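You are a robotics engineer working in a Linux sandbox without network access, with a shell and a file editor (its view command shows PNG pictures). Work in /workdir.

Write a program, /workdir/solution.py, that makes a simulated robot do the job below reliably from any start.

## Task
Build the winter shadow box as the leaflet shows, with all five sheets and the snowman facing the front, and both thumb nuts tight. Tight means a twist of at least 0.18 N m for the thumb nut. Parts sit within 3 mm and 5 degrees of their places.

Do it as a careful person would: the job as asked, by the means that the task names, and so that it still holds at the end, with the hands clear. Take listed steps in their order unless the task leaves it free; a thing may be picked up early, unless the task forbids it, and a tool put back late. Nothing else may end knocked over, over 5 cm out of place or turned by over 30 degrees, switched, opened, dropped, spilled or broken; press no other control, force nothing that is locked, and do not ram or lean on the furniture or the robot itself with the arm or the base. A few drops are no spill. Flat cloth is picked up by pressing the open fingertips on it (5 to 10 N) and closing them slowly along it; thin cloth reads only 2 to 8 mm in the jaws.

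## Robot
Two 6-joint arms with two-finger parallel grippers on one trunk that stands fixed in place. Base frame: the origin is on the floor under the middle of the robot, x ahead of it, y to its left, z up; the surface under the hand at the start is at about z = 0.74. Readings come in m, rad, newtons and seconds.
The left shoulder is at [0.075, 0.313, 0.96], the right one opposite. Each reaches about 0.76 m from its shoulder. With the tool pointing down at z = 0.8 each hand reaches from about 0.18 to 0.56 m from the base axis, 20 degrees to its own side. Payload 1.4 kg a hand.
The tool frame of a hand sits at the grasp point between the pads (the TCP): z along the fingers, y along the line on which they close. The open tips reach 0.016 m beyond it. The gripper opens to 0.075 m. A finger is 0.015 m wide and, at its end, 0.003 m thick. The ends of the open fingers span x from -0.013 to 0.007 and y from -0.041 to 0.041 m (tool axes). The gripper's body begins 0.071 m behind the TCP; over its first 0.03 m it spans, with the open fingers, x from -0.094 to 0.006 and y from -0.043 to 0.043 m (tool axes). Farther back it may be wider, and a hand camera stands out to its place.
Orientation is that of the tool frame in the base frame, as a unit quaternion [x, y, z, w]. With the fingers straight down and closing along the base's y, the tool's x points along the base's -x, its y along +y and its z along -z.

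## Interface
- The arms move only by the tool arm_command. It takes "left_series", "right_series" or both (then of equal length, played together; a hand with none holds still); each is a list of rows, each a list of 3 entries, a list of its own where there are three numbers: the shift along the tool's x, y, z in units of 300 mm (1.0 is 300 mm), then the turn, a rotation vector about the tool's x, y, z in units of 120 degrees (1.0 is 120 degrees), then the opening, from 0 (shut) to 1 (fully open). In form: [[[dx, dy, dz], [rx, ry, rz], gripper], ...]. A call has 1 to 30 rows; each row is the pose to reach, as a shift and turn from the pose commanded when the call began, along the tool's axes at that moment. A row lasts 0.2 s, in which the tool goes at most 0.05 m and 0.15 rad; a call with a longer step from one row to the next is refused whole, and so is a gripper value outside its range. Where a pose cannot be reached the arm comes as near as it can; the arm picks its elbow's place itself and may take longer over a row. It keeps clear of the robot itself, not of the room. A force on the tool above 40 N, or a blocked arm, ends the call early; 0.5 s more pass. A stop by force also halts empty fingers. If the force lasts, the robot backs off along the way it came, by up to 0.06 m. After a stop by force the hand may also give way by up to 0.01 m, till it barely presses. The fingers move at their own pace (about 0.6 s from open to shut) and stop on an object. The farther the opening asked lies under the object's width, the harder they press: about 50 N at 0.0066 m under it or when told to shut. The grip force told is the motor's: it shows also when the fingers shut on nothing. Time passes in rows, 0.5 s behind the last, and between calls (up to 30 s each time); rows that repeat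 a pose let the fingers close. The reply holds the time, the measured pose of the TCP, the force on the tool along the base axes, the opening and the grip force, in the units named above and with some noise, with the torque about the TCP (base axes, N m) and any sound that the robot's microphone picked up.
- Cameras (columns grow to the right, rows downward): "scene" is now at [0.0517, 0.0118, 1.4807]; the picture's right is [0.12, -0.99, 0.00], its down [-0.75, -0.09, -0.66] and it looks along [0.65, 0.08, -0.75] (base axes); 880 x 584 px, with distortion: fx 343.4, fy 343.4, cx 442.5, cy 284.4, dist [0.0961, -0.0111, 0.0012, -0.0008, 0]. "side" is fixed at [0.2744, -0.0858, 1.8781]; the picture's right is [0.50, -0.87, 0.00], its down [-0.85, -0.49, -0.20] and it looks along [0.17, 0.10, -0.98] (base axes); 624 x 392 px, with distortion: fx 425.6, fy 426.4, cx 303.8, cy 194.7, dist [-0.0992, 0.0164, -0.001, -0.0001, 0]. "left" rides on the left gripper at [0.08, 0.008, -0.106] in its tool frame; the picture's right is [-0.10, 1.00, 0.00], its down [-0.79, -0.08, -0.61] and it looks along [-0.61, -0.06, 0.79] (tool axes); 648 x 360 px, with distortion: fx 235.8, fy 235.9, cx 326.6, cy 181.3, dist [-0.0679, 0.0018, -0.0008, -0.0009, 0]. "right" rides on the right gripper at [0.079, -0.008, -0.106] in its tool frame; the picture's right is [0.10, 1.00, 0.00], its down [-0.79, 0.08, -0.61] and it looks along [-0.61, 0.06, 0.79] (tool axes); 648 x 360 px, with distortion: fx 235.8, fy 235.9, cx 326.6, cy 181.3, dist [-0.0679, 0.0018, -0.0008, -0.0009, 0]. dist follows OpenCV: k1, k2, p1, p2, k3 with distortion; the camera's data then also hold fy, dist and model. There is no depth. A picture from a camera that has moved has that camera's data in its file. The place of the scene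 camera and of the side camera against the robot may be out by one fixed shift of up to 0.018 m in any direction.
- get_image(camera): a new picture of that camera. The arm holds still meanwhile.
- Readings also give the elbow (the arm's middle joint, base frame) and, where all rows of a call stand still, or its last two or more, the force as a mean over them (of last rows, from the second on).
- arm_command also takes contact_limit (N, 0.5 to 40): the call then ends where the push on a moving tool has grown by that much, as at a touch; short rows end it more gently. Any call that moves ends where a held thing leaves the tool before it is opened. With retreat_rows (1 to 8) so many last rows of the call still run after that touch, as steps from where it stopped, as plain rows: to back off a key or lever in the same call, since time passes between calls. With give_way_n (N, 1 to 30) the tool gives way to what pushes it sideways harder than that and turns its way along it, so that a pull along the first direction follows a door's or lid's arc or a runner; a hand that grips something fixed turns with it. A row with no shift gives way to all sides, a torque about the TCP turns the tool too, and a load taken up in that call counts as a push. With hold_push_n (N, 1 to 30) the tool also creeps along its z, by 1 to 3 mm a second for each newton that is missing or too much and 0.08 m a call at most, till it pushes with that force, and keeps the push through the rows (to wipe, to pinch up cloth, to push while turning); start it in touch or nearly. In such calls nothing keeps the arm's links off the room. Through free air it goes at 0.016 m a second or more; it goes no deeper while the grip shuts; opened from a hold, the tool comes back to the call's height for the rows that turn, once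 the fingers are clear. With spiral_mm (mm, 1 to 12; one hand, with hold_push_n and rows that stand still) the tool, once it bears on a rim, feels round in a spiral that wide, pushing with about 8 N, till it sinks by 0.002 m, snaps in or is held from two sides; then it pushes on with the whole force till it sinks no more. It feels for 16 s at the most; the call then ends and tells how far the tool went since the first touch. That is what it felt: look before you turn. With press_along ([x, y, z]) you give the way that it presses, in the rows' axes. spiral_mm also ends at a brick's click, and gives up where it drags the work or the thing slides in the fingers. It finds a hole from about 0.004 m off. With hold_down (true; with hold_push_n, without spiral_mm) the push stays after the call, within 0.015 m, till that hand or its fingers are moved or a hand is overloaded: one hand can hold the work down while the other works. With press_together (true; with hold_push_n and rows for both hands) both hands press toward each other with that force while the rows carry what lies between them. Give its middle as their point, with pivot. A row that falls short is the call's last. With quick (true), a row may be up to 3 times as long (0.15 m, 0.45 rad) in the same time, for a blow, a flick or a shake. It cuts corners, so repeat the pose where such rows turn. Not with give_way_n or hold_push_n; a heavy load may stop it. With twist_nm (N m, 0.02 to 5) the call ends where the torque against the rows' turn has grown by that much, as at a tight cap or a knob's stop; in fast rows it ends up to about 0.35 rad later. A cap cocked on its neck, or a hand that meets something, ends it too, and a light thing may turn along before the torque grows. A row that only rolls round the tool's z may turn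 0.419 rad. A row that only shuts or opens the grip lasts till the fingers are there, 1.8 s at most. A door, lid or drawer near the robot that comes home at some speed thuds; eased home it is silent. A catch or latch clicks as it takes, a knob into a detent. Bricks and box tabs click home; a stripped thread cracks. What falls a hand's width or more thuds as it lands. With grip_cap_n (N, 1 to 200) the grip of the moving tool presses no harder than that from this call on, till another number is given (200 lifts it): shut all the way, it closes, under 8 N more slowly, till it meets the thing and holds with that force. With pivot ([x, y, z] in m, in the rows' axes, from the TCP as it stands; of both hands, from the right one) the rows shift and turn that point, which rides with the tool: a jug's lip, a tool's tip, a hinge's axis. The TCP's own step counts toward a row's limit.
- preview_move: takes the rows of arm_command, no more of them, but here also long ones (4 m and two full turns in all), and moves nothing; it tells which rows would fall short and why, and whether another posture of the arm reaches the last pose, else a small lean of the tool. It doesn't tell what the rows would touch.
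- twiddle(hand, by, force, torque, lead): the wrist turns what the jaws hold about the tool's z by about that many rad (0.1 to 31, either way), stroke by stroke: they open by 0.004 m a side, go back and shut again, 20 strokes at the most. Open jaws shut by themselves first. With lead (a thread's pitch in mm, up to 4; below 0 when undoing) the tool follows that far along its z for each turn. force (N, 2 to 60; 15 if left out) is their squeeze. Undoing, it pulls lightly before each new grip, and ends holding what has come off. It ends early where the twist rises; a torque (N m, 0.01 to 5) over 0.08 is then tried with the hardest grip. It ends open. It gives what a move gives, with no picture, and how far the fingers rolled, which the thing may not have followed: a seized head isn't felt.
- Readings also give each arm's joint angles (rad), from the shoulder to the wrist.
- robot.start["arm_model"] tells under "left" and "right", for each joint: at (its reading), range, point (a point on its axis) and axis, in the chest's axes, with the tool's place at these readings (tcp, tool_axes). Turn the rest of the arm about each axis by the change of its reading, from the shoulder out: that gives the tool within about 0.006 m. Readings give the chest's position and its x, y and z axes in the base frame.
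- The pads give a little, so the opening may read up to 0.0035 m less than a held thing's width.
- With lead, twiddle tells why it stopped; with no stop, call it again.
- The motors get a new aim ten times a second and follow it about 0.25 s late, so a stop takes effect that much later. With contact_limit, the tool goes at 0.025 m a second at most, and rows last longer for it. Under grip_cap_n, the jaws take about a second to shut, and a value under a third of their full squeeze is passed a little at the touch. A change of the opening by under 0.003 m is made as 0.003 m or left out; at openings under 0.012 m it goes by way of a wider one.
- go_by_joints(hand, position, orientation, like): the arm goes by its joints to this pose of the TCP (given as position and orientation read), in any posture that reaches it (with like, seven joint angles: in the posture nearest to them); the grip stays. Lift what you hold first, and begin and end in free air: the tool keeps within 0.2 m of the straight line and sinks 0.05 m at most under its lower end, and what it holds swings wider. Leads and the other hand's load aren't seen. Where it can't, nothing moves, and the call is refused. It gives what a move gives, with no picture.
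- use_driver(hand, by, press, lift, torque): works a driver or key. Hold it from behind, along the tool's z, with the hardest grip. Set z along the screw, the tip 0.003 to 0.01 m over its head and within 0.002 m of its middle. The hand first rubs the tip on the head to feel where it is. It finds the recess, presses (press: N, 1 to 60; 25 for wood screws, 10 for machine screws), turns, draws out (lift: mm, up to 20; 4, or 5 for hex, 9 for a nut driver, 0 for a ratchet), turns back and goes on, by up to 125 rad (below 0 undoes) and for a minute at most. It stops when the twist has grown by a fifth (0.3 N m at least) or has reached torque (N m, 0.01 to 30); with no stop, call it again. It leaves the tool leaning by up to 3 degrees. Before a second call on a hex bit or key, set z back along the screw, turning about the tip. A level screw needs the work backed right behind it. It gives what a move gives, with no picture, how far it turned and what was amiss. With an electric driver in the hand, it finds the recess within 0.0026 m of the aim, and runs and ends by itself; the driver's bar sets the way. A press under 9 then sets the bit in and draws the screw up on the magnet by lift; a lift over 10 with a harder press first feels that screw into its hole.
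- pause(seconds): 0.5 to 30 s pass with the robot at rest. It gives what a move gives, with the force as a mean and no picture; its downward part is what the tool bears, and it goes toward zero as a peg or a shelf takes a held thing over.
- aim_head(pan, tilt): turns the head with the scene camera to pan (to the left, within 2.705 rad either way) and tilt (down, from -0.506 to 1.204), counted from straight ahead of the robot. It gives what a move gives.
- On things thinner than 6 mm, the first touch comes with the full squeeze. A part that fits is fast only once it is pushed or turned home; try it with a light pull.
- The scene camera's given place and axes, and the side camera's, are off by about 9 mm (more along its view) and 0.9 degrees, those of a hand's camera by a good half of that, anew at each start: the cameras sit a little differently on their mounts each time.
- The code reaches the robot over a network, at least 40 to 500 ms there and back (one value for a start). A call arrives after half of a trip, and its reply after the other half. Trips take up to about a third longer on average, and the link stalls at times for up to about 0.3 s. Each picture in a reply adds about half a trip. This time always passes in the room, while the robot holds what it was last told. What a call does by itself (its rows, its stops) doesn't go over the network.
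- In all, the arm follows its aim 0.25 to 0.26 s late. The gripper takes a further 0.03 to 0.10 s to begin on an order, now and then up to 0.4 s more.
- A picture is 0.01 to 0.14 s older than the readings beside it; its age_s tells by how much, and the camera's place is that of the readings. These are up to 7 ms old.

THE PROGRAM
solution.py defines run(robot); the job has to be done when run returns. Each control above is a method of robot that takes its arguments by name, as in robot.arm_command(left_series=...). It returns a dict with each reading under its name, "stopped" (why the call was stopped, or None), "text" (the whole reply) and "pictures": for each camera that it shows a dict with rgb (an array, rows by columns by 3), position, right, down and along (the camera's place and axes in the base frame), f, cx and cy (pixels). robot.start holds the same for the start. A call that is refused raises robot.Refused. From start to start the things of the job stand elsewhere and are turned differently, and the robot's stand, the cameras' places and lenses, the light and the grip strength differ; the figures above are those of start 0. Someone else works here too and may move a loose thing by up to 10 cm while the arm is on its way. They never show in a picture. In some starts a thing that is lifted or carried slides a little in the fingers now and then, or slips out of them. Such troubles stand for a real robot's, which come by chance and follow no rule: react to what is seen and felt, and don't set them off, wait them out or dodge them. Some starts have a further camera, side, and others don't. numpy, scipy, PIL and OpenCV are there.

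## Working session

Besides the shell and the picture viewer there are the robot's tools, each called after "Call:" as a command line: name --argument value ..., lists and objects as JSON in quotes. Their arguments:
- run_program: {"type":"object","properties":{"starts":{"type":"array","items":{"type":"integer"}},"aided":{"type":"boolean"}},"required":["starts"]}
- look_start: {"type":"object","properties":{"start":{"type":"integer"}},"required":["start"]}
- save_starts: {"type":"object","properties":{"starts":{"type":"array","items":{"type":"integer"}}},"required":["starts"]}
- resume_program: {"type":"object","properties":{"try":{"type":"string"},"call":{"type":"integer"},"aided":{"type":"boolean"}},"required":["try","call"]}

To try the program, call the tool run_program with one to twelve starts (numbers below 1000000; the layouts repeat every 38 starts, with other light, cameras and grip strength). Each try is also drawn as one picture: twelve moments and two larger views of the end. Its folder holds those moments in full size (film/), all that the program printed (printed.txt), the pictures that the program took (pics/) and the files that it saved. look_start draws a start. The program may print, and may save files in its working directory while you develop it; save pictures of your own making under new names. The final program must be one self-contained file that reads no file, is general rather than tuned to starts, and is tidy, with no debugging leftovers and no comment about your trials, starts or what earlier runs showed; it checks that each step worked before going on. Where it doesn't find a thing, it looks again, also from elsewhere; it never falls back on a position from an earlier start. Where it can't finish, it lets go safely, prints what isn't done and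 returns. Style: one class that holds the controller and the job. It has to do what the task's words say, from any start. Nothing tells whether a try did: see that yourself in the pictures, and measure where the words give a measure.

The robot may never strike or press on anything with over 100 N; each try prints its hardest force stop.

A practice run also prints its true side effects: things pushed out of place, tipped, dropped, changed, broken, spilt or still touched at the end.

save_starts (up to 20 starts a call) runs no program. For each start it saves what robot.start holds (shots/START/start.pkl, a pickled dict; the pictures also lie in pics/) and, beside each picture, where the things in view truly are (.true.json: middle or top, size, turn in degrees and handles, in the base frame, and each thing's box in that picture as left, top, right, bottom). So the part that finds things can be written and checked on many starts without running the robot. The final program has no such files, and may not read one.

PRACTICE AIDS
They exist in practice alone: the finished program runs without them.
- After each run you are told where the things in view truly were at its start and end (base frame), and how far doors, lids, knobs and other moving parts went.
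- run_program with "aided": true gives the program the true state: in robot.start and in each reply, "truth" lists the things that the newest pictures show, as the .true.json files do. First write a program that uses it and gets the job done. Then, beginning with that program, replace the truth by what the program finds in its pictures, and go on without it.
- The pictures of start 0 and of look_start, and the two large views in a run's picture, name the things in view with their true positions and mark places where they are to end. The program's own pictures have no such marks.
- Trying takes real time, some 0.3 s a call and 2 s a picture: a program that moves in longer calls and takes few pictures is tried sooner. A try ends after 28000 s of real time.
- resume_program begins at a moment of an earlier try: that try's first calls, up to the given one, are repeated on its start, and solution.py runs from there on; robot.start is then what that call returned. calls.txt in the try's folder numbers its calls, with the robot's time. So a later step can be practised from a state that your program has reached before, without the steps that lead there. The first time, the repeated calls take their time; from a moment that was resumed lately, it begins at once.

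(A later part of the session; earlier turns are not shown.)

```bash
cd /workdir && cat src/g_find.py src/h_plan.py
```

```text
    # ------------------------------------------------------------ finding things

    def find_box(self, view):
        """Searches a whole view for the box, by the board's colour and then by the edges."""
        maps, guess = colour_maps(view), pose((0.5, 0.0, self.table))
        for span, count, turn in ((0.3, 31, 0.12), (0.03, 13, 0.025)):
            poses = scatter(guess[:3, 3], span, count, [rz(k * turn) @ guess[:3, :3] for k in range(-5, 6)])
            guess = poses[paint_scores(view, maps, BOX_PAINT, poses).argmax()]
        best = fit_box(view, guess, moved_solids(guess, FRAME_SOLIDS + BOARD_SOLIDS), 0.07)
        if best.match < 0.55 or best.count < 200:
            return False
        self.state[48:] = *best.pose[:2, 3], heading(best.pose)
        self.doubt[48:], self.doubt[:, 48:] = 0, 0
        self.loosen_box(0.02, 0.03)
        return True

    def ground(self, points, radius=0.0):
        """The height of what lies under each point; not a number where a step is too near to stand on."""
        x, y = apply(inv(self.box), points)[..., :2].T
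        height = np.zeros(np.shape(x))
        for _, low, high in (BOARD_SOLIDS[0], FRAME_SOLIDS[0]):
            out = np.maximum(np.maximum(low[0] - x, x - high[0]), np.maximum(low[1] - y, y - high[1]))
            height = np.where(out < 0.002, high[2], np.where(out < radius, np.nan, height))
        return self.table + height

    def seek(self, view, part, allowed):
        """Poses at which a part's colours show in a view, the best first; allowed(points) bounds the search."""
        maps, found, spots = colour_maps(view), [], []
        key = next(iter(part.paint))
        middle = np.mean(part.paint[key][:, :3], 0)
        stances = [([np.eye(3)], 0.0)]
        if part.lying:
            stances.append(([rz(a * DEG) @ ry(part.lying[0]) for a in range(0, 360, 15)], part.lying[1]))
        for pixel in peaks(maps[key], 0.004 * view.focus[0] / (view.pose[2, 3] - self.table), 0.08, 60):
            spot = at_height(view, pixel, self.table + BOARD_TOP + middle[2])
            if not allowed(spot[None])[0] or any(np.linalg.norm(spot - other) < 0.015 for other in spots):
                continue
            spots.append(spot)
            for turns, lift in stances:
                poses = np.vstack([scatter(spot - R @ middle, 0.02, 11, [R]) for R in turns])
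                for _ in range(2):
                    poses[:, 2, 3] = lift + self.ground(poses[:, :3, 3] + poses[:, :3, 2] * part.waist, 0.008)
                    real, poses = np.isfinite(poses[:, 2, 3]), np.nan_to_num(poses)
                    scores = paint_scores(view, maps, part.paint, poses) * (real & allowed(poses[:, :3, 3]))
                    best = poses[scores.argmax()]
                    poses = scatter(best[:3, 3], 0.004, 9, [rz(a * DEG) @ best[:3, :3] for a in (0, -4, 4, -8, 8)])
                if scores.max() > 0.4:
                    found.append(SimpleNamespace(colour=scores.max(), pose=best))
        return sorted(found, key=lambda hit: -hit.colour)

    def spot(self, view, part, allowed, solids):
        """Like seek, with each pose fitted to the edges and rated by both."""
        hits = self.seek(view, part, allowed)[:6]
        for hit in hits:
            turns = range(0, 180, 12) if part is ROOF else (0,)
            fit = max((self.fit_resting([view], part, hit.pose @ pose(R=rz(a * DEG)), solids) for a in turns),
                      key=lambda fit: fit.match)
            hit.pose, hit.match, hit.merit = fit.pose, fit.match, fit.match * hit.colour
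        return sorted(hits, key=lambda hit: -hit.merit)

    @staticmethod
    def fit_resting(views, part, T, solids):
        """Fits a part that rests on something, and so keeps its height and its stance."""
        up = 0.0025 if views[0].camera in SIDE else 0.001
        if part is ROOF:
            doubt, searches = [0.004, 0.004, up, 0.005, 0.005, 0.2], [(8, 6, 4, 3, 2, 2)]
        elif part is SHEET:
            doubt, searches = [0.002, 0.008, up, 0.003, 0.03, 0.01], [(6, 4, 3, 2, 2), (3, 2, 2)]
        else:
            doubt = [up, 0.004, 0.004, 0.2, 0.02, 1e-4] if lies(T) else [0.004, 0.004, up, 0.005, 0.005, 1e-4]
            searches = [(9, 7, 5, 3, 2, 2), (5, 4, 3, 2, 2), (2, 2, 2, 2)]
        return max((fit_pose(views, part.outline, T, doubt, solids, part.own, reaches) for reaches in searches),
                   key=lambda fit: fit.match)

    def in_reach_zone(self, points):
        """Where loose things may be: on the table in front of the leaflet, but not among the sheets in the rack."""
        x, y, _ = apply(inv(self.box), points).T
        rack = (np.abs(y - RAILS_Y) < 0.09) & (x > RAILS_X[0] - 0.02) & (x < BOARD_HIGH[0])
        return (points[:, 0] > 0.16) & (points[:, 0] < self.back) & (np.abs(y) < 0.6) & ~rack

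    def unclaimed(self, name):
        """A test for the places at which a thing may be: not where another thing or a ring is known to be."""
        others = self.things.keys() - {name}
        solids = [piece for other in others for piece in moved_solids(self.where(other), PARTS[other].solids)]
        if name in NUTS:
            solids.append(solid((-20, -20, 0), (20, 20, 30), self.box @ pose(np.r_[RINGS["fir"], 0])))

        def allowed(points):
            good = self.in_reach_zone(points)
            for frame, low, high in near(points, solids, 0.02) if solids else ():
                local = apply(inv(frame), np.c_[points[:, :2], np.full(len(points), frame[2, 3] + 0.004)])
                good &= np.linalg.norm(np.maximum(np.maximum(low - local, local - high), 0), axis=1) > 0.006
            return good

        return allowed

    def overview(self, pan=0.0):
        """A picture from the head, with its pose corrected by the box."""
        if abs(self.reading["head pan, tilt"][0] - pan) + abs(self.reading["head pan, tilt"][1] - 1.0) > 0.03:
            self.note(self.robot.aim_head(pan=pan, tilt=1.0))
        view = self.snap("scene")
        view.anchored = self.sight_box(view)
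        return view

    def find_sheets(self, view):
        """Tells the sheets in the rails apart by the colour of their top bars."""
        maps, names = colour_maps(view), list(SLOTS)
        places = [self.box @ pose((x, RAILS_Y, BOARD_TOP)) for x in RAILS_X]
        bars = [project(view, apply(T, line((-2, -55, 94), (-2, 55, 94), 20)[:, :3])) for T in places]
        shares = np.array([[lookup(view, maps[SHEET_COLOURS[name]], bar).mean() for bar in bars] for name in names])
        rails = list(max(itertools.permutations(range(5)), key=lambda order: shares[range(5), order].sum()))
        print("DBG sheets", rails, shares[range(5), rails])
        if shares[range(5), rails].min() < 0.25:
            return False
        for name, rail in zip(names, rails):
            self.put(name, places[rail])
        return True

    def find_in(self, view, name):
        """Looks for a loose thing anywhere in a view, and notes its place if it shows clearly."""
        hits = self.spot(view, PARTS[name], self.unclaimed(name), self.solids(name))
        print("DBG find", name, view.camera, [(round(h.colour,2), round(h.match,2), lies(h.pose)) for h in hits[:3]])
        if name in NUTS and name in self.things:
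            hits.sort(key=lambda hit: (hit.merit < 0.6, np.linalg.norm(hit.pose[:3, 3] - self.where(name)[:3, 3])))
        if not hits or hits[0].merit < (0.34 if name in FIGURES else 0.6):
            return False
        self.put(name, hits[0].pose)
        if name == "snowman":
            self.face_known = False
        return True

    def find(self, *names):
        """Finds loose things: from the head as it is, then with the hands out of the way, then with the hands."""
        missing = list(names)

        def search(view):
            missing[:] = [name for name in missing if not self.find_in(view, name)]
            return not missing

        if search(self.overview()):
            return
        for hand in SIDE:
            self.park(hand)
        if search(self.overview(-0.25)):
            return
        for hand, y, turn in (("right", -0.2, 0), ("right", -0.16, 40), ("right", -0.42, 0), ("left", 0.05, -30),
                              ("left", 0.25, 0)):
            view = self.look_at(hand, apply(self.box, (-0.06, y, 0.03)), turn * DEG, 65 * DEG, 0.3)
            self.sight_box(view)
            self.park(hand)
            if search(view):
                return
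        raise Trouble(f"the {missing[0]} is nowhere to be seen")

    def refit(self, name, view):
        """Corrects a resting thing's pose by a close view. Tells whether it still is about where it was."""
        part, T, solids = PARTS[name], self.where(name), self.solids(name)
        fit = self.fit_resting([view], part, T, solids)
        if fit.match < 0.75 and part is not SHEET:
            free = self.unclaimed(name)
            hits = self.spot(view, part, lambda at: free(at) & (np.linalg.norm(at - T[:3, 3], axis=1) < 0.06), solids)
            if hits and hits[0].match > fit.match + 0.03:
                fit = SimpleNamespace(pose=closest_twin(part, hits[0].pose, T), match=hits[0].match, count=fit.count)
        print("DBG refit", name, round(fit.match,2), fit.count, (fit.pose[:3,3]-T[:3,3])*1000, self.dbg_error(name, fit.pose))
        if fit.match < 0.6 or fit.count < 25:
            return False
        self.put(name, self.grounded(part, fit.pose, view.pose[:3, 3]))
        return True

    def grounded(self, part, T, eye):
        """T moved along the line of sight to the nearest height at which the part can rest."""
        lift = part.lying[1] if part.lying and lies(T) else 0.0
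        drop = min(self.table + lift + np.array([0, BOARD_TOP, FLOOR_TOP, WALL_TOP, ROOF_TOP, THREAD_TOP]) - T[2, 3], key=abs)
        sight = apply(T, (0, 0, part.waist)) - eye
        return pose(sight * drop / sight[2]) @ T if abs(drop) < 0.0045 else T

    def refit_held(self, name, *views):
        """Corrects a held thing's pose in the hand."""
        part, T, hand = PARTS[name], self.where(name), self.things[name].hand
        pinch, solids = self.tool(hand) @ pose(PINCH), self.solids(name)
        back = inv(pinch) @ T
        spin = 0.03 if part.own else 0.1

        def outline(eye):
            return moved(back, part.outline(apply(inv(back), eye)))

        fit = max((fit_pose(views, outline, pinch @ pose(R=ry(turn)), [0.003, 0.001, 0.003, spin / 3, 0.1, spin / 3],
                            solids, moved_solids(back, part.own), reaches)
                   for turn in (0, -0.1, 0.1) for reaches in ((8, 6, 4, 3, 2, 2), (3, 2, 2))), key=lambda fit: fit.match)
        print("DBG held", name, round(fit.match,2), fit.count, untwist(inv(pinch) @ fit.pose)*1000, self.dbg_error(name, fit.pose @ back))
        if fit.match < 0.6 or fit.count < 20:
            return False
        self.put(name, fit.pose @ back, hand)
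        return True

    def read_face(self, view):
        """Turns the snowman's noted pose to where its nose points. Tells how far that is from facing the camera."""
        T, turns = self.where("snowman"), np.arange(360) * DEG
        eye = apply(inv(T), view.pose[:3, 3])
        red, green, _ = np.log(cv2.GaussianBlur(view.rgb.astype(np.float32), (0, 0), 0.7) + 10).transpose(2, 0, 1)
        disc = cv2.getStructuringElement(cv2.MORPH_ELLIPSE, (int(0.006 * view.focus[0] / np.linalg.norm(eye)) | 1,) * 2)
        merits = []
        for dots, image in ((NOSE, red - green), (BUTTON, -green)):
            points = np.vstack([dots @ rz(turn).T for turn in turns])
            shown = ~SNOWMAN.hidden(points * [1.05, 1.05, 1], eye) & in_sight(view, apply(T, points))
            pixels = project(view, apply(T, points)).astype(np.float32)
            values = cv2.remap(cv2.morphologyEx(image, cv2.MORPH_TOPHAT, disc), pixels[None], None, cv2.INTER_CUBIC)
            merits.append((values[0] * shown).reshape(360, -1).mean(1))
        best = merits[0].argmax()
        print("DBG face", merits[0].max().round(2), best, merits[1].argmax(), merits[1].max().round(2))
        if merits[0][best] < 0.08:
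            return math.inf
        around = np.arange(best - 20, best + 21)
        merit = (merits[0] + 0.5 * merits[1])[around % 360]
        turn = np.average(around, weights=np.maximum(merit - 0.6 * merit.max(), 0)) * DEG
        self.put("snowman", T @ pose(R=rz(turn)), self.things["snowman"].hand)
        self.face_known = True
        print("DBG face turn", round(wrap(turn)/DEG,1), self.dbg_error("snowman"))
        return abs(wrap(math.atan2(eye[1], eye[0]) - turn))

    def inspect(self, name, yaw=None, elevation=55 * DEG, reach=0.17):
        """Looks at a thing from close by with the nearer hand. Tells whether it was where it should be."""
        point = apply(self.where(name), (0, 0, PARTS[name].waist))
        hand = "left" if point[1] > 0.1 else "right"
        self.park(OTHER[hand])
        self.grip(hand, JAW)
        if yaw is None:
            yaw = math.atan2(point[1] - SIDE[hand] * SHOULDER[1], point[0])
        view = self.look_at(hand, point, yaw, elevation, reach, (name,))
        self.sight_box(view)
        found = self.refit(name, view)
        if found and name == "snowman":
            self.read_face(view)
        return found

    def examine(self, name):
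        """Makes sure of a loose thing's pose, and of where the snowman faces."""
        for yaw in (None, 70 * DEG, -70 * DEG, 30 * DEG, -30 * DEG):
            if not self.inspect(name, yaw):
                self.find(name)
            elif name != "snowman" or self.face_known or lies(self.where(name)):
                return
        raise Trouble(f"the {name} cannot be made out")

    # ------------------------------------------------------------ planning

    def where(self, name):
        thing = self.things[name]
        return (self.box if thing.hand is None else self.tool(thing.hand)) @ thing.pose

    def put(self, name, T, hand=None):
        """Notes where a thing is: against the box, or against the hand that holds it."""
        self.things[name] = SimpleNamespace(pose=inv(self.box if hand is None else self.tool(hand)) @ T, hand=hand)

    def held(self, hand):
        return next((name for name, thing in self.things.items() if thing.hand == hand), None)

    def solids(self, *skipped, fixed=(*FRAME_SOLIDS, *BOARD_SOLIDS)):
        """The box, the board and all known things."""
        solids = moved_solids(self.box, fixed)
        for name in self.things.keys() - set(skipped):
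            solids += moved_solids(self.where(name), PARTS[name].solids)
        return solids

    def obstacles(self, *skipped):
        """The solids, the studs and rings, the table, the robot's chest, and the zone in which the leaflet stands."""
        fittings = [solid((x - r, y - r, 0), (x + r, y + r, top), self.box, 1) for places, r, top in
                    ((STUDS, 0.003, STUD_TOP), (RINGS.values(), 0.016, RING_TOP)) for x, y in places]
        return self.solids(*skipped) + fittings + BODY + [
            solid((-1, -1, 0), (2, 1, self.table), scale=1),
            solid((min(self.back, 1), -1, 0), (2, 1, self.table + 0.3), scale=1)]

    def surroundings(self, hand):
        """All that a hand must keep clear of, with the other arm as it stands."""
        other = OTHER[hand]
        joints = skeleton(other, self.joints(other))[1]
        arm = [solid((-45,) * 3, (45,) * 3, pose(p)) for p in np.linspace(joints[2], joints[3], 4)]
        return self.obstacles(self.held(hand)) + arm + [solid((-100, -50, -220), (110, 50, 20), self.tool(other))]

    def clearance(self, hand, q, opening, solids, load=None):
        """The gap that the arm leaves at true joint angles q; load holds points that ride with the tool."""
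        T, joints, _ = skeleton(hand, q)
        points, room = hand_points(hand, round(opening / MM))
        if load is not None:
            points, room = np.vstack([points, load]), np.r_[room, np.zeros(len(load))]
        links = np.vstack([np.linspace(joints[2], joints[3], 5), joints[4]])
        points, room = apply(self.mount(hand), np.vstack([apply(T, points), links])), np.r_[room, [0.045] * 6]
        solids = near(points[:-3] if joints[3, 2] > 0.95 else points, solids, 0.03)
        return min(0.03, distance(points, room, solids)) if solids else 0.03

    def load(self, hand):
        name = self.held(hand)
        return name and solid_points(moved_solids(self.things[name].pose, PARTS[name].solids))

    def room_at(self, hand, poses, opening, solids):
        """The least of the clearances at some tool poses; far below zero if one is out of reach."""
        if min(self.reserve(hand, T) for T in poses) < 0:
            return -1.0
        return min(self.clearance(hand, self.solve(hand, T), opening, solids) for T in poses)

    def within_reach(self, hand, T):
        """T, with the fingers leaning ahead as far as the wrist needs to get there."""
        pinch = apply(T, PINCH)
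        across = unit(np.cross(pinch - SHOULDER * [1, SIDE[hand], 1], [0, 0, 1]))
        poses = [pose(pinch, rotv(lean * DEG * across) @ T[:3, :3]) @ pose(-PINCH) for lean in range(0, 26, 2)]
        return next((T for T in poses if self.reserve(hand, T) > 0.03), poses[-1])

    def leg(self, hand, a, b, straight, shares):
        """Joint angles at some shares of the way from a to b, going by the joints or on a straight line."""
        if not straight:
            return [a + (b - a) * share for share in shares]
        A, B = forward(hand, a), forward(hand, b)
        shift, spin = B[:3, 3] - A[:3, 3], logm(A[:3, :3].T @ B[:3, :3])
        return [inverse(hand, pose(A[:3, 3] + share * shift, A[:3, :3] @ rotv(share * spin))) for share in shares]

    def route(self, hand, goal, margin):
        """The legs of a way to a tool pose that keeps a margin wherever its ends allow it."""
        solids, load, opening = self.surroundings(hand), self.load(hand), self.opening(hand)
        first, last = self.joints(hand), self.solve(hand, goal)
        ends = [(q, self.clearance(hand, q, opening, solids, load)) for q in (first, last)]

        def free(a, b, straight=False):
            for q in self.leg(hand, a, b, straight, np.linspace(0, 1, 2 + int(length(a, b) / 0.012))):
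                needed = min(gap - 0.002 + (0.0 if straight else 0.15 * length(q, end)) for end, gap in ends)
                if self.clearance(hand, q, opening, solids, load) < min(margin, needed):
                    return False
            return True

        def exits(q):
            T = self.tool(hand, q)
            poses = [shifted(T, dz=up) @ pose((0, 0, -back)) for up, back in
                     ((0.04, 0), (0, 0.05), (0.04, 0.04), (0.08, 0), (0.06, 0.1), (0.14, 0), (0.13, 0.08))]
            ways = [self.solve(hand, T) for T in poses if self.reserve(hand, T) > 0]
            return [q] + [way for way in ways if free(q, way, True)]

        if free(first, last):
            return [(first, last, False)]
        outs, ins = exits(first), exits(last)
        for a, b in sorted(itertools.product(outs, ins), key=lambda pair: length(first, *pair, last)):
            if free(a, b):
                return [(first, a, True), (a, b, False), (b, last, True)]
        vias = [(first + last) / 2 + self.random.normal([0, -0.35, -0.1, 0, 0, 0], 0.3) for _ in range(40)]
        for via in sorted(vias, key=lambda via: length(first, via, last)) + [self.solve(hand, self.home(hand))]:
            if slack(via) > 0.1 and self.clearance(hand, via, opening, solids, load) > margin:
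                a, b = (next((q for q in side[::-1][:4] if free(q, via)), None) for side in (outs, ins))
                if a is not None and b is not None:
                    return [(first, a, True), (a, via, False), (via, b, False), (b, last, True)]
        return None

    def travel(self, hand, goal):
        """Moves a hand through free air to a pose."""
        for _ in range(3):
            legs = self.route(hand, goal, 0.018) or self.route(hand, goal, 0.007)
            if not legs:
                break
            pace, path = 0.03 if self.held(hand) else 0.05, [legs[0][0]]
            for a, b, straight in (leg for leg in legs if length(*leg[:2]) > 0):
                count = 2 + int(max(length(a, b) * (1.6 if straight else 1.0), np.abs(b - a).max() / 2) / pace)
                path += self.leg(hand, a, b, straight, eased(count))
            if self.drive({hand: path[1:] + path[-1:]}):
                return
        raise Trouble(f"the {hand} hand finds no free way to {goal[:3, 3].round(3)}")

    def home(self, hand):
        return pose((0.24, 0.42 * SIDE[hand], self.table + 0.27), aim(0.4 * SIDE[hand]))

    def park(self, hand):
        if np.linalg.norm(self.tool(hand)[:3, 3] - self.home(hand)[:3, 3]) > 0.03:
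            self.travel(hand, self.home(hand))

    def viewpoint(self, hand, point, yaw, elevation, reach, below=12 * DEG):
        """A tool pose from which the camera sees a point from that direction, below the middle of its picture."""
        R = aim(yaw, 90 * DEG - elevation - 37.7 * DEG + below)
        sight = rz(yaw) @ [math.cos(elevation), 0, -math.sin(elevation)]
        return pose(point - reach * sight - R @ self.eye(hand)[:3, 3], R)

    def look_at(self, hand, point, yaw=0.0, elevation=55 * DEG, reach=0.19, skipped=()):
        """Brings a hand's camera as near to the wished viewpoint as is free, and takes a picture."""
        solids, screens = self.surroundings(hand), self.solids(*skipped)
        choices = itertools.product(np.arange(-6, 7) * 20 * DEG, np.array([0, -12, 12, -24, 24]) * DEG, (0, 0.04, 0.09, 0.15))
        for turn, rise, back in sorted(choices, key=lambda c: abs(c[0]) + 1.5 * abs(c[1]) + 6 * c[2]):
            T = self.viewpoint(hand, point, yaw + turn, elevation + rise, reach + back)
            if self.room_at(hand, [T], self.opening(hand), solids) > 0.02:
                sight = np.linspace(point, (T @ self.eye(hand))[:3, 3], 30)[2:]
                if distance(sight, 0.0, screens) > 0.004:
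                    self.travel(hand, T)
                    return self.snap(hand)
        raise Trouble(f"the {hand} hand cannot look at {point.round(3)}")
```

```bash
cd /workdir && cat src/i_handle.py
```

```text
    # ------------------------------------------------------------ picking and placing

    def grasps(self, name, at):
        """Ways to grip a thing that is at a given pose: a cost, the tool's pose, and the width between the pads."""
        part, circle_yaws, along = PARTS[name], np.arange(-12, 12) * 15 * DEG, 0.0
        if part is SHEET:
            ways = [(heading(at) + s * 90 * DEG, part.width, 0.0) for s in (1, -1)]
            pitches, along = {25: 0.0, 35: 0.1, 15: 0.2, 45: 0.5}, 0.01
        elif part is ROOF:
            ways = [(heading(at) + k * 90 * DEG, 18 * MM if k % 2 else 34.4 * MM, 0.3 * (k % 2)) for k in range(4)]
            pitches = {15: 0.0, 25: 0.05, 0: 0.1, 35: 0.3}
        elif part is NUT:
            ways, pitches = [(yaw, part.width, 0.0) for yaw in circle_yaws], {0: 0.0, 15: 0.1, 28: 0.2, 40: 0.4, 47: 0.9}
        elif lies(at):
            ways = [(heading(at, 2) + (turn + skew) * DEG, part.width + abs(skew) * 0.3 * MM, abs(skew) / 10)
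                    for turn in (0, 180) for skew in (0, -20, 20)]
            pitches = dict.fromkeys((44, 36, 24, 12, 0, -15, -30), 0.0)
        else:
            ways = [(yaw, part.width, 1.0 if part is SNOWMAN and abs(math.sin(yaw - heading(at))) > 0.85 else 0.0)
                    for yaw in circle_yaws]
            pitches = {25: 0.0, 35: 0.05, 12: 0.05, 45: 0.3, 0: 0.2}
        waist = apply(at, (0, along, part.waist))
        return [(cost + extra, pose(waist + [0, 0, 0.003 * (part is NUT and pitch > 0)], aim(yaw, pitch * DEG))
                 @ pose(-PINCH), width) for yaw, width, cost in ways for pitch, extra in pitches.items()]

    @staticmethod
    def backed(T, gap):
        """The tool pose drawn back from T, both upward and along the fingers."""
        return pose(gap * unit(np.array([0, 0, 1.0]) - T[:3, 2])) @ T

    def rate(self, hand, poses, width, solids):
        """The cost of using a hand at these poses with a thing between its pads, and the opening to use there."""
        reserve = min(self.reserve(hand, T) for T in poses)
        for gap in (0.018, 0.011) if reserve > 0 else ():
            room = self.room_at(hand, poses, width + gap, solids)
            if room > 0.0015:
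                q = self.solve(hand, poses[0])
                stretch = max(0.0, 0.9 - q[2]) + 0.1 * abs(q[5]) + 0.3 * max(0.0, abs(q[4] - math.pi / 2) - 0.7)
                return stretch + 3 * max(0.0, 0.15 - reserve) + 100 * max(0.0, 0.006 - room) + 30 * (0.018 - gap), width + gap
        return math.inf, None

    def plan(self, name, at, goals, hands=tuple(SIDE), rise=0.03, first_fit=False):
        """The cheapest way to carry a thing from a pose to one of some goals with one grip.

        A goal is a cost, a pose, and whether the thing may be turned about the upright there.
        """
        best, part = SimpleNamespace(cost=math.inf), PARTS[name]
        obstacles = self.obstacles(name)
        for (cost, T, width), hand in itertools.product(sorted(self.grasps(name, at), key=lambda g: g[0]), hands):
            if cost >= best.cost or self.reserve(hand, T) < 0:
                continue
            pick_cost, opening = None, None
            for goal_cost, goal, end in sorted(self.endings(hand, part, inv(at) @ T, goals), key=lambda e: e[0])[:12]:
                if pick_cost is None:
                    poses = [T, self.backed(T, 0.025), self.backed(T, 0.05), shifted(T, dz=0.03)]
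                    pick_cost, opening = self.rate(hand, poses, width, obstacles)
                if cost + pick_cost + goal_cost >= best.cost:
                    break
                end_cost, release = self.rate(hand, [end, self.backed(end, 0.04), shifted(end, dz=rise)],
                                              width - 0.004, obstacles)
                if cost + pick_cost + goal_cost + end_cost < best.cost:
                    best = SimpleNamespace(cost=cost + pick_cost + goal_cost + end_cost, hand=hand, grasp=inv(at) @ T,
                                           width=width, opening=opening, goal=inv(self.box) @ goal, release=release, rise=rise, final=False)
                    if first_fit:
                        return best
        return best if best.cost < math.inf else None

    def endings(self, hand, part, grasp, goals):
        """The poses of thing and tool, within a hand's reach, in which a grasp can end at the goals."""
        for cost, goal, any_turn in goals:
            R = goal[:3, :3] @ grasp[:3, :3]
            if abs(R[2, 1]) > 0.12:
                continue
            pitch = math.atan2(-R[2, 0], -R[2, 2])
            lean = 0.0 if lies(goal) else max(0.0, -34 * DEG - pitch)
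            if pitch > 50 * DEG or lean > 24 * DEG:
                continue
            stance = pose((0, 0, 12.6 * MM * math.sin(lean)), rotv(-lean * R[:, 1]) @ goal[:3, :3])
            for turn in np.arange(18) * 20 * DEG if any_turn else (0.0,):
                T = pose(goal[:3, 3], rz(turn)) @ stance
                if self.reserve(hand, T @ grasp) > 0:
                    askew = abs(wrap(heading(T) - math.pi)) if part is SNOWMAN and self.face_known else 0.0
                    yield cost + 3 * lean + 0.1 * abs(self.solve(hand, T @ grasp)[5]) + 0.5 * askew, T, T @ grasp

    def take(self, name, plan):
        """Grips a thing as planned, looking at it on the way, and lifts it."""
        hand, part = plan.hand, PARTS[name]
        self.park(OTHER[hand])
        self.grip(hand, plan.opening)
        expected = self.where(name)
        self.travel(hand, self.backed(expected @ plan.grasp, 0.05))
        for gap in (0.022, 0.0):
            view = self.snap(hand)
            if not self.refit(name, view):
                raise Moved(name)
            change = untwist(inv(expected) @ self.where(name))
            if np.linalg.norm(change[:3]) > 0.009 or np.linalg.norm(change[3:]) > 0.2:
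                raise Moved()
            goal = self.level(self.where(name) @ plan.grasp, expected @ plan.grasp)
            self.straight(hand, self.backed(goal, gap), 0.006)
            if gap:
                self.settle(hand, self.backed(goal, gap), tolerance=1.0 * MM)
        print("DBG at grasp", untwist(inv(goal) @ self.tool(hand))*1000)
        width = self.grip(hand, 0.0, GRIP_FORCE[name])
        print("DBG gripped", width, untwist(inv(goal) @ self.tool(hand))*1000)
        if not plan.width - 0.0037 < width < plan.width + 0.003 and not (name in FIGURES and 0.02 < width < 0.033):
            self.grip(hand, plan.opening)
            self.straight(hand, self.backed(goal, 0.05))
            raise Moved(name)
        grip = inv(self.tool(hand)) @ self.where(name)
        grip[1, 3] -= apply(grip, (0, 0, part.waist))[1] if part is not SHEET else 0
        plan.origin, self.arms[hand].plan = self.things[name].pose, plan
        self.put(name, self.tool(hand) @ grip, hand)
        self.straight(hand, shifted(self.tool(hand), dz=0.03), 0.006)

    @staticmethod
    def level(T, planned):
        """T with the planned tilt: turned from the plan about the upright alone."""
        turn = heading(T, 1) - heading(planned, 1)
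        return pose(apply(T, PINCH), rz(turn) @ planned[:3, :3]) @ pose(-PINCH)

    def fetch(self, name, make_plan):
        """Takes a thing in hand by a plan that is made anew whenever the thing turns out to be elsewhere."""
        for _ in range(6):
            plan = make_plan()
            if plan is None:
                raise Trouble(f"no hand can carry the {name} from where it is")
            print("DBG plan", name, round(plan.cost,2), plan.hand, round(plan.opening,3), plan.goal[:3,3]*1000, dbg_angles(self.where(name) @ plan.grasp), dbg_angles(plan.goal @ plan.grasp))
            try:
                self.take(name, plan)
                return plan
            except Moved as moved:
                if moved.args:
                    self.find(name)
                    self.examine(name)
        raise Trouble(f"the {name} cannot be gripped")

    def tool_over(self, name, plan, height):
        """The tool pose that holds a thing at some height over its goal."""
        part, grip, goal = PARTS[name], self.things[name].pose, self.box @ plan.goal
        if not part.own and not (name == "snowman" and plan.final):
            goal = closest_twin(part, goal, goal @ plan.grasp @ grip)
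        return shifted(goal, dz=height) @ inv(grip)

    def second_views(self, name, plan):
        """Further views of a held thing: the head's of a sheet, and the other hand's of a nut over its stud."""
        views = []
        if name in SLOTS:
            views = [self.overview()]
        elif name in NUTS and plan.final:
            views = [self.look_at(OTHER[plan.hand], self.where(name)[:3, 3], SIDE[plan.hand] * 70 * DEG, 20 * DEG,
                                  0.17, (name,))]
            views[0].anchored = self.sight_box(views[0])
            views[0].covered[:] = 0
        return [view for view in views if view.anchored]

    def hover(self, name, plan, height):
        """Carries a held thing to a small height over its goal, and looks how it sits in the hand."""
        hand = plan.hand
        self.travel(hand, self.tool_over(name, plan, plan.rise))
        view = self.snap(hand)
        self.sight_box(view)
        view.pose = self.tool(hand) @ self.eye(hand)
        self.refit_held(name, view, *self.second_views(name, plan))
        self.straight(hand, self.tool_over(name, plan, height), 0.005)
        self.settle(hand, self.tool_over(name, plan, height), self.things[name].pose[:3, 3])
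        print("DBG hover", untwist(inv(self.box @ plan.goal) @ self.where(name))*1000)

    def lower(self, name, plan, height, force, step=0.004):
        """Lowers a held thing to some height over its goal. Tells how far above that it has stopped."""
        self.straight(plan.hand, self.tool_over(name, plan, height), step, force=[0, 0, -force])
        print("DBG lowered", untwist(inv(self.box @ plan.goal) @ self.where(name))*1000)
        return self.where(name)[2, 3] - (self.box @ plan.goal)[2, 3] - height

    def insert(self, name, plan, above, force, tolerance):
        """Lowers a held thing from a height into its seat; while it stops too high, tries again a little aside."""
        goal = plan.goal
        for radius, angle in [(0, 0)] * 2 + [(1.3 + 0.15 * k, 2.4 * k) for k in range(12)]:
            plan.goal = shifted(goal, radius * MM * math.cos(angle), radius * MM * math.sin(angle))
            self.hover(name, plan, above)
            if self.lower(name, plan, max(0.0, above - 0.025), force) < tolerance:
                plan.goal = goal
                return
            self.straight(plan.hand, self.tool_over(name, plan, above + 0.004), 0.005)
        raise Trouble(f"the {name} does not go into its place")

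    def let_go(self, hand, opening, back=0.045):
        name, here = self.held(hand), self.tool(hand)
        self.straight(hand, here)
        if name:
            self.put(name, self.where(name))
        self.grip(hand, opening)
        self.straight(hand, self.backed(here, back), 0.008)

    def free_spots(self, name):
        """Places on the board with room round them, each with a cost."""
        solids = self.solids(name, fixed=FRAME_SOLIDS[1:])
        places = [(x, y) for x in range(-96, 30, 15) for y in (131, *range(-340, -130, 15))] + [(-98, 0)]
        spots = []
        for x, y in places:
            T = self.box @ pose((x * MM, y * MM, BOARD_TOP))
            gap = distance(apply(T, [(0, 0, 0.005), (0, 0, 0.02)]), 0.0, solids)
            if gap > 0.036 and (name in NUTS or y):
                spots.append((20 * max(0.0, 0.07 - gap) + np.linalg.norm(T[:2, 3] - self.where(name)[:2, 3]), T))
        spaced = []
        for cost, T in sorted(spots, key=lambda spot: spot[0]):
            if all(np.linalg.norm(T - other) > 0.03 for _, other in spaced):
                spaced.append((cost, T))
        return spaced

    def plan_aside(self, name, good=lambda T: True):
        """A plan that stands a thing on a free spot that is good; failing that, one that lays it down handier."""
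        at, part, spots = self.where(name), PARTS[name], self.free_spots(name)
        plans = (self.plan(name, at, [(cost, T, True)]) for cost, T in spots if good(T))
        best = min(itertools.islice(filter(None, plans), 3), key=lambda plan: plan.cost, default=None)
        if best or not lies(at):
            return best
        for (_, spot), turn in itertools.product(spots, (150, 180, 120, 210, 240)):
            T = shifted(spot, dz=part.lying[1]) @ pose(R=rz(turn * DEG - heading(at, 2)) @ at[:3, :3])
            T = T @ pose((0, 0, -part.height / 2))
            if distance(solid_points(moved_solids(T, part.solids)), 0.0, self.solids(name, fixed=FRAME_SOLIDS)) > 0.015:
                plan = self.plan(name, at, [(0.0, T, False)])
                if plan and self.plan(name, T, [(0.0, spot, True)], first_fit=True):
                    return plan
        return None

    def set_aside(self, name, plan):
        """Puts a held thing down at its plan's goal, and looks how it has come to rest."""
        self.hover(name, plan, 0.008)
        self.lower(name, plan, 0.0, 1.0)
        self.let_go(plan.hand, plan.release)
        if not lies(plan.goal):
            self.put(name, self.box @ pose((*plan.goal[:2, 3], BOARD_TOP), rz(heading(plan.goal))))
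        self.examine(name)

    def bring(self, name, seats, rise):
        """Takes a thing in a grip that serves for one of its seats, first putting it aside as often as that needs.

        The seats are poses against the box.
        """
        def to_seat(at, first_fit=False):
            goals = [(0.0, self.box @ seat, name != "snowman" and not PARTS[name].own) for seat in seats]
            return self.plan(name, at, goals, rise=rise, first_fit=first_fit)

        def make_plan():
            plan = None if lies(self.where(name)) else to_seat(self.where(name))
            if plan:
                plan.final = True
            return plan or self.plan_aside(name, lambda T: to_seat(T @ pose(R=rz(math.pi)), True))

        for _ in range(5):
            plan = self.fetch(name, make_plan)
            if plan.final:
                return plan
            self.set_aside(name, plan)
        raise Trouble(f"the {name} cannot be brought into a grip that serves")
```

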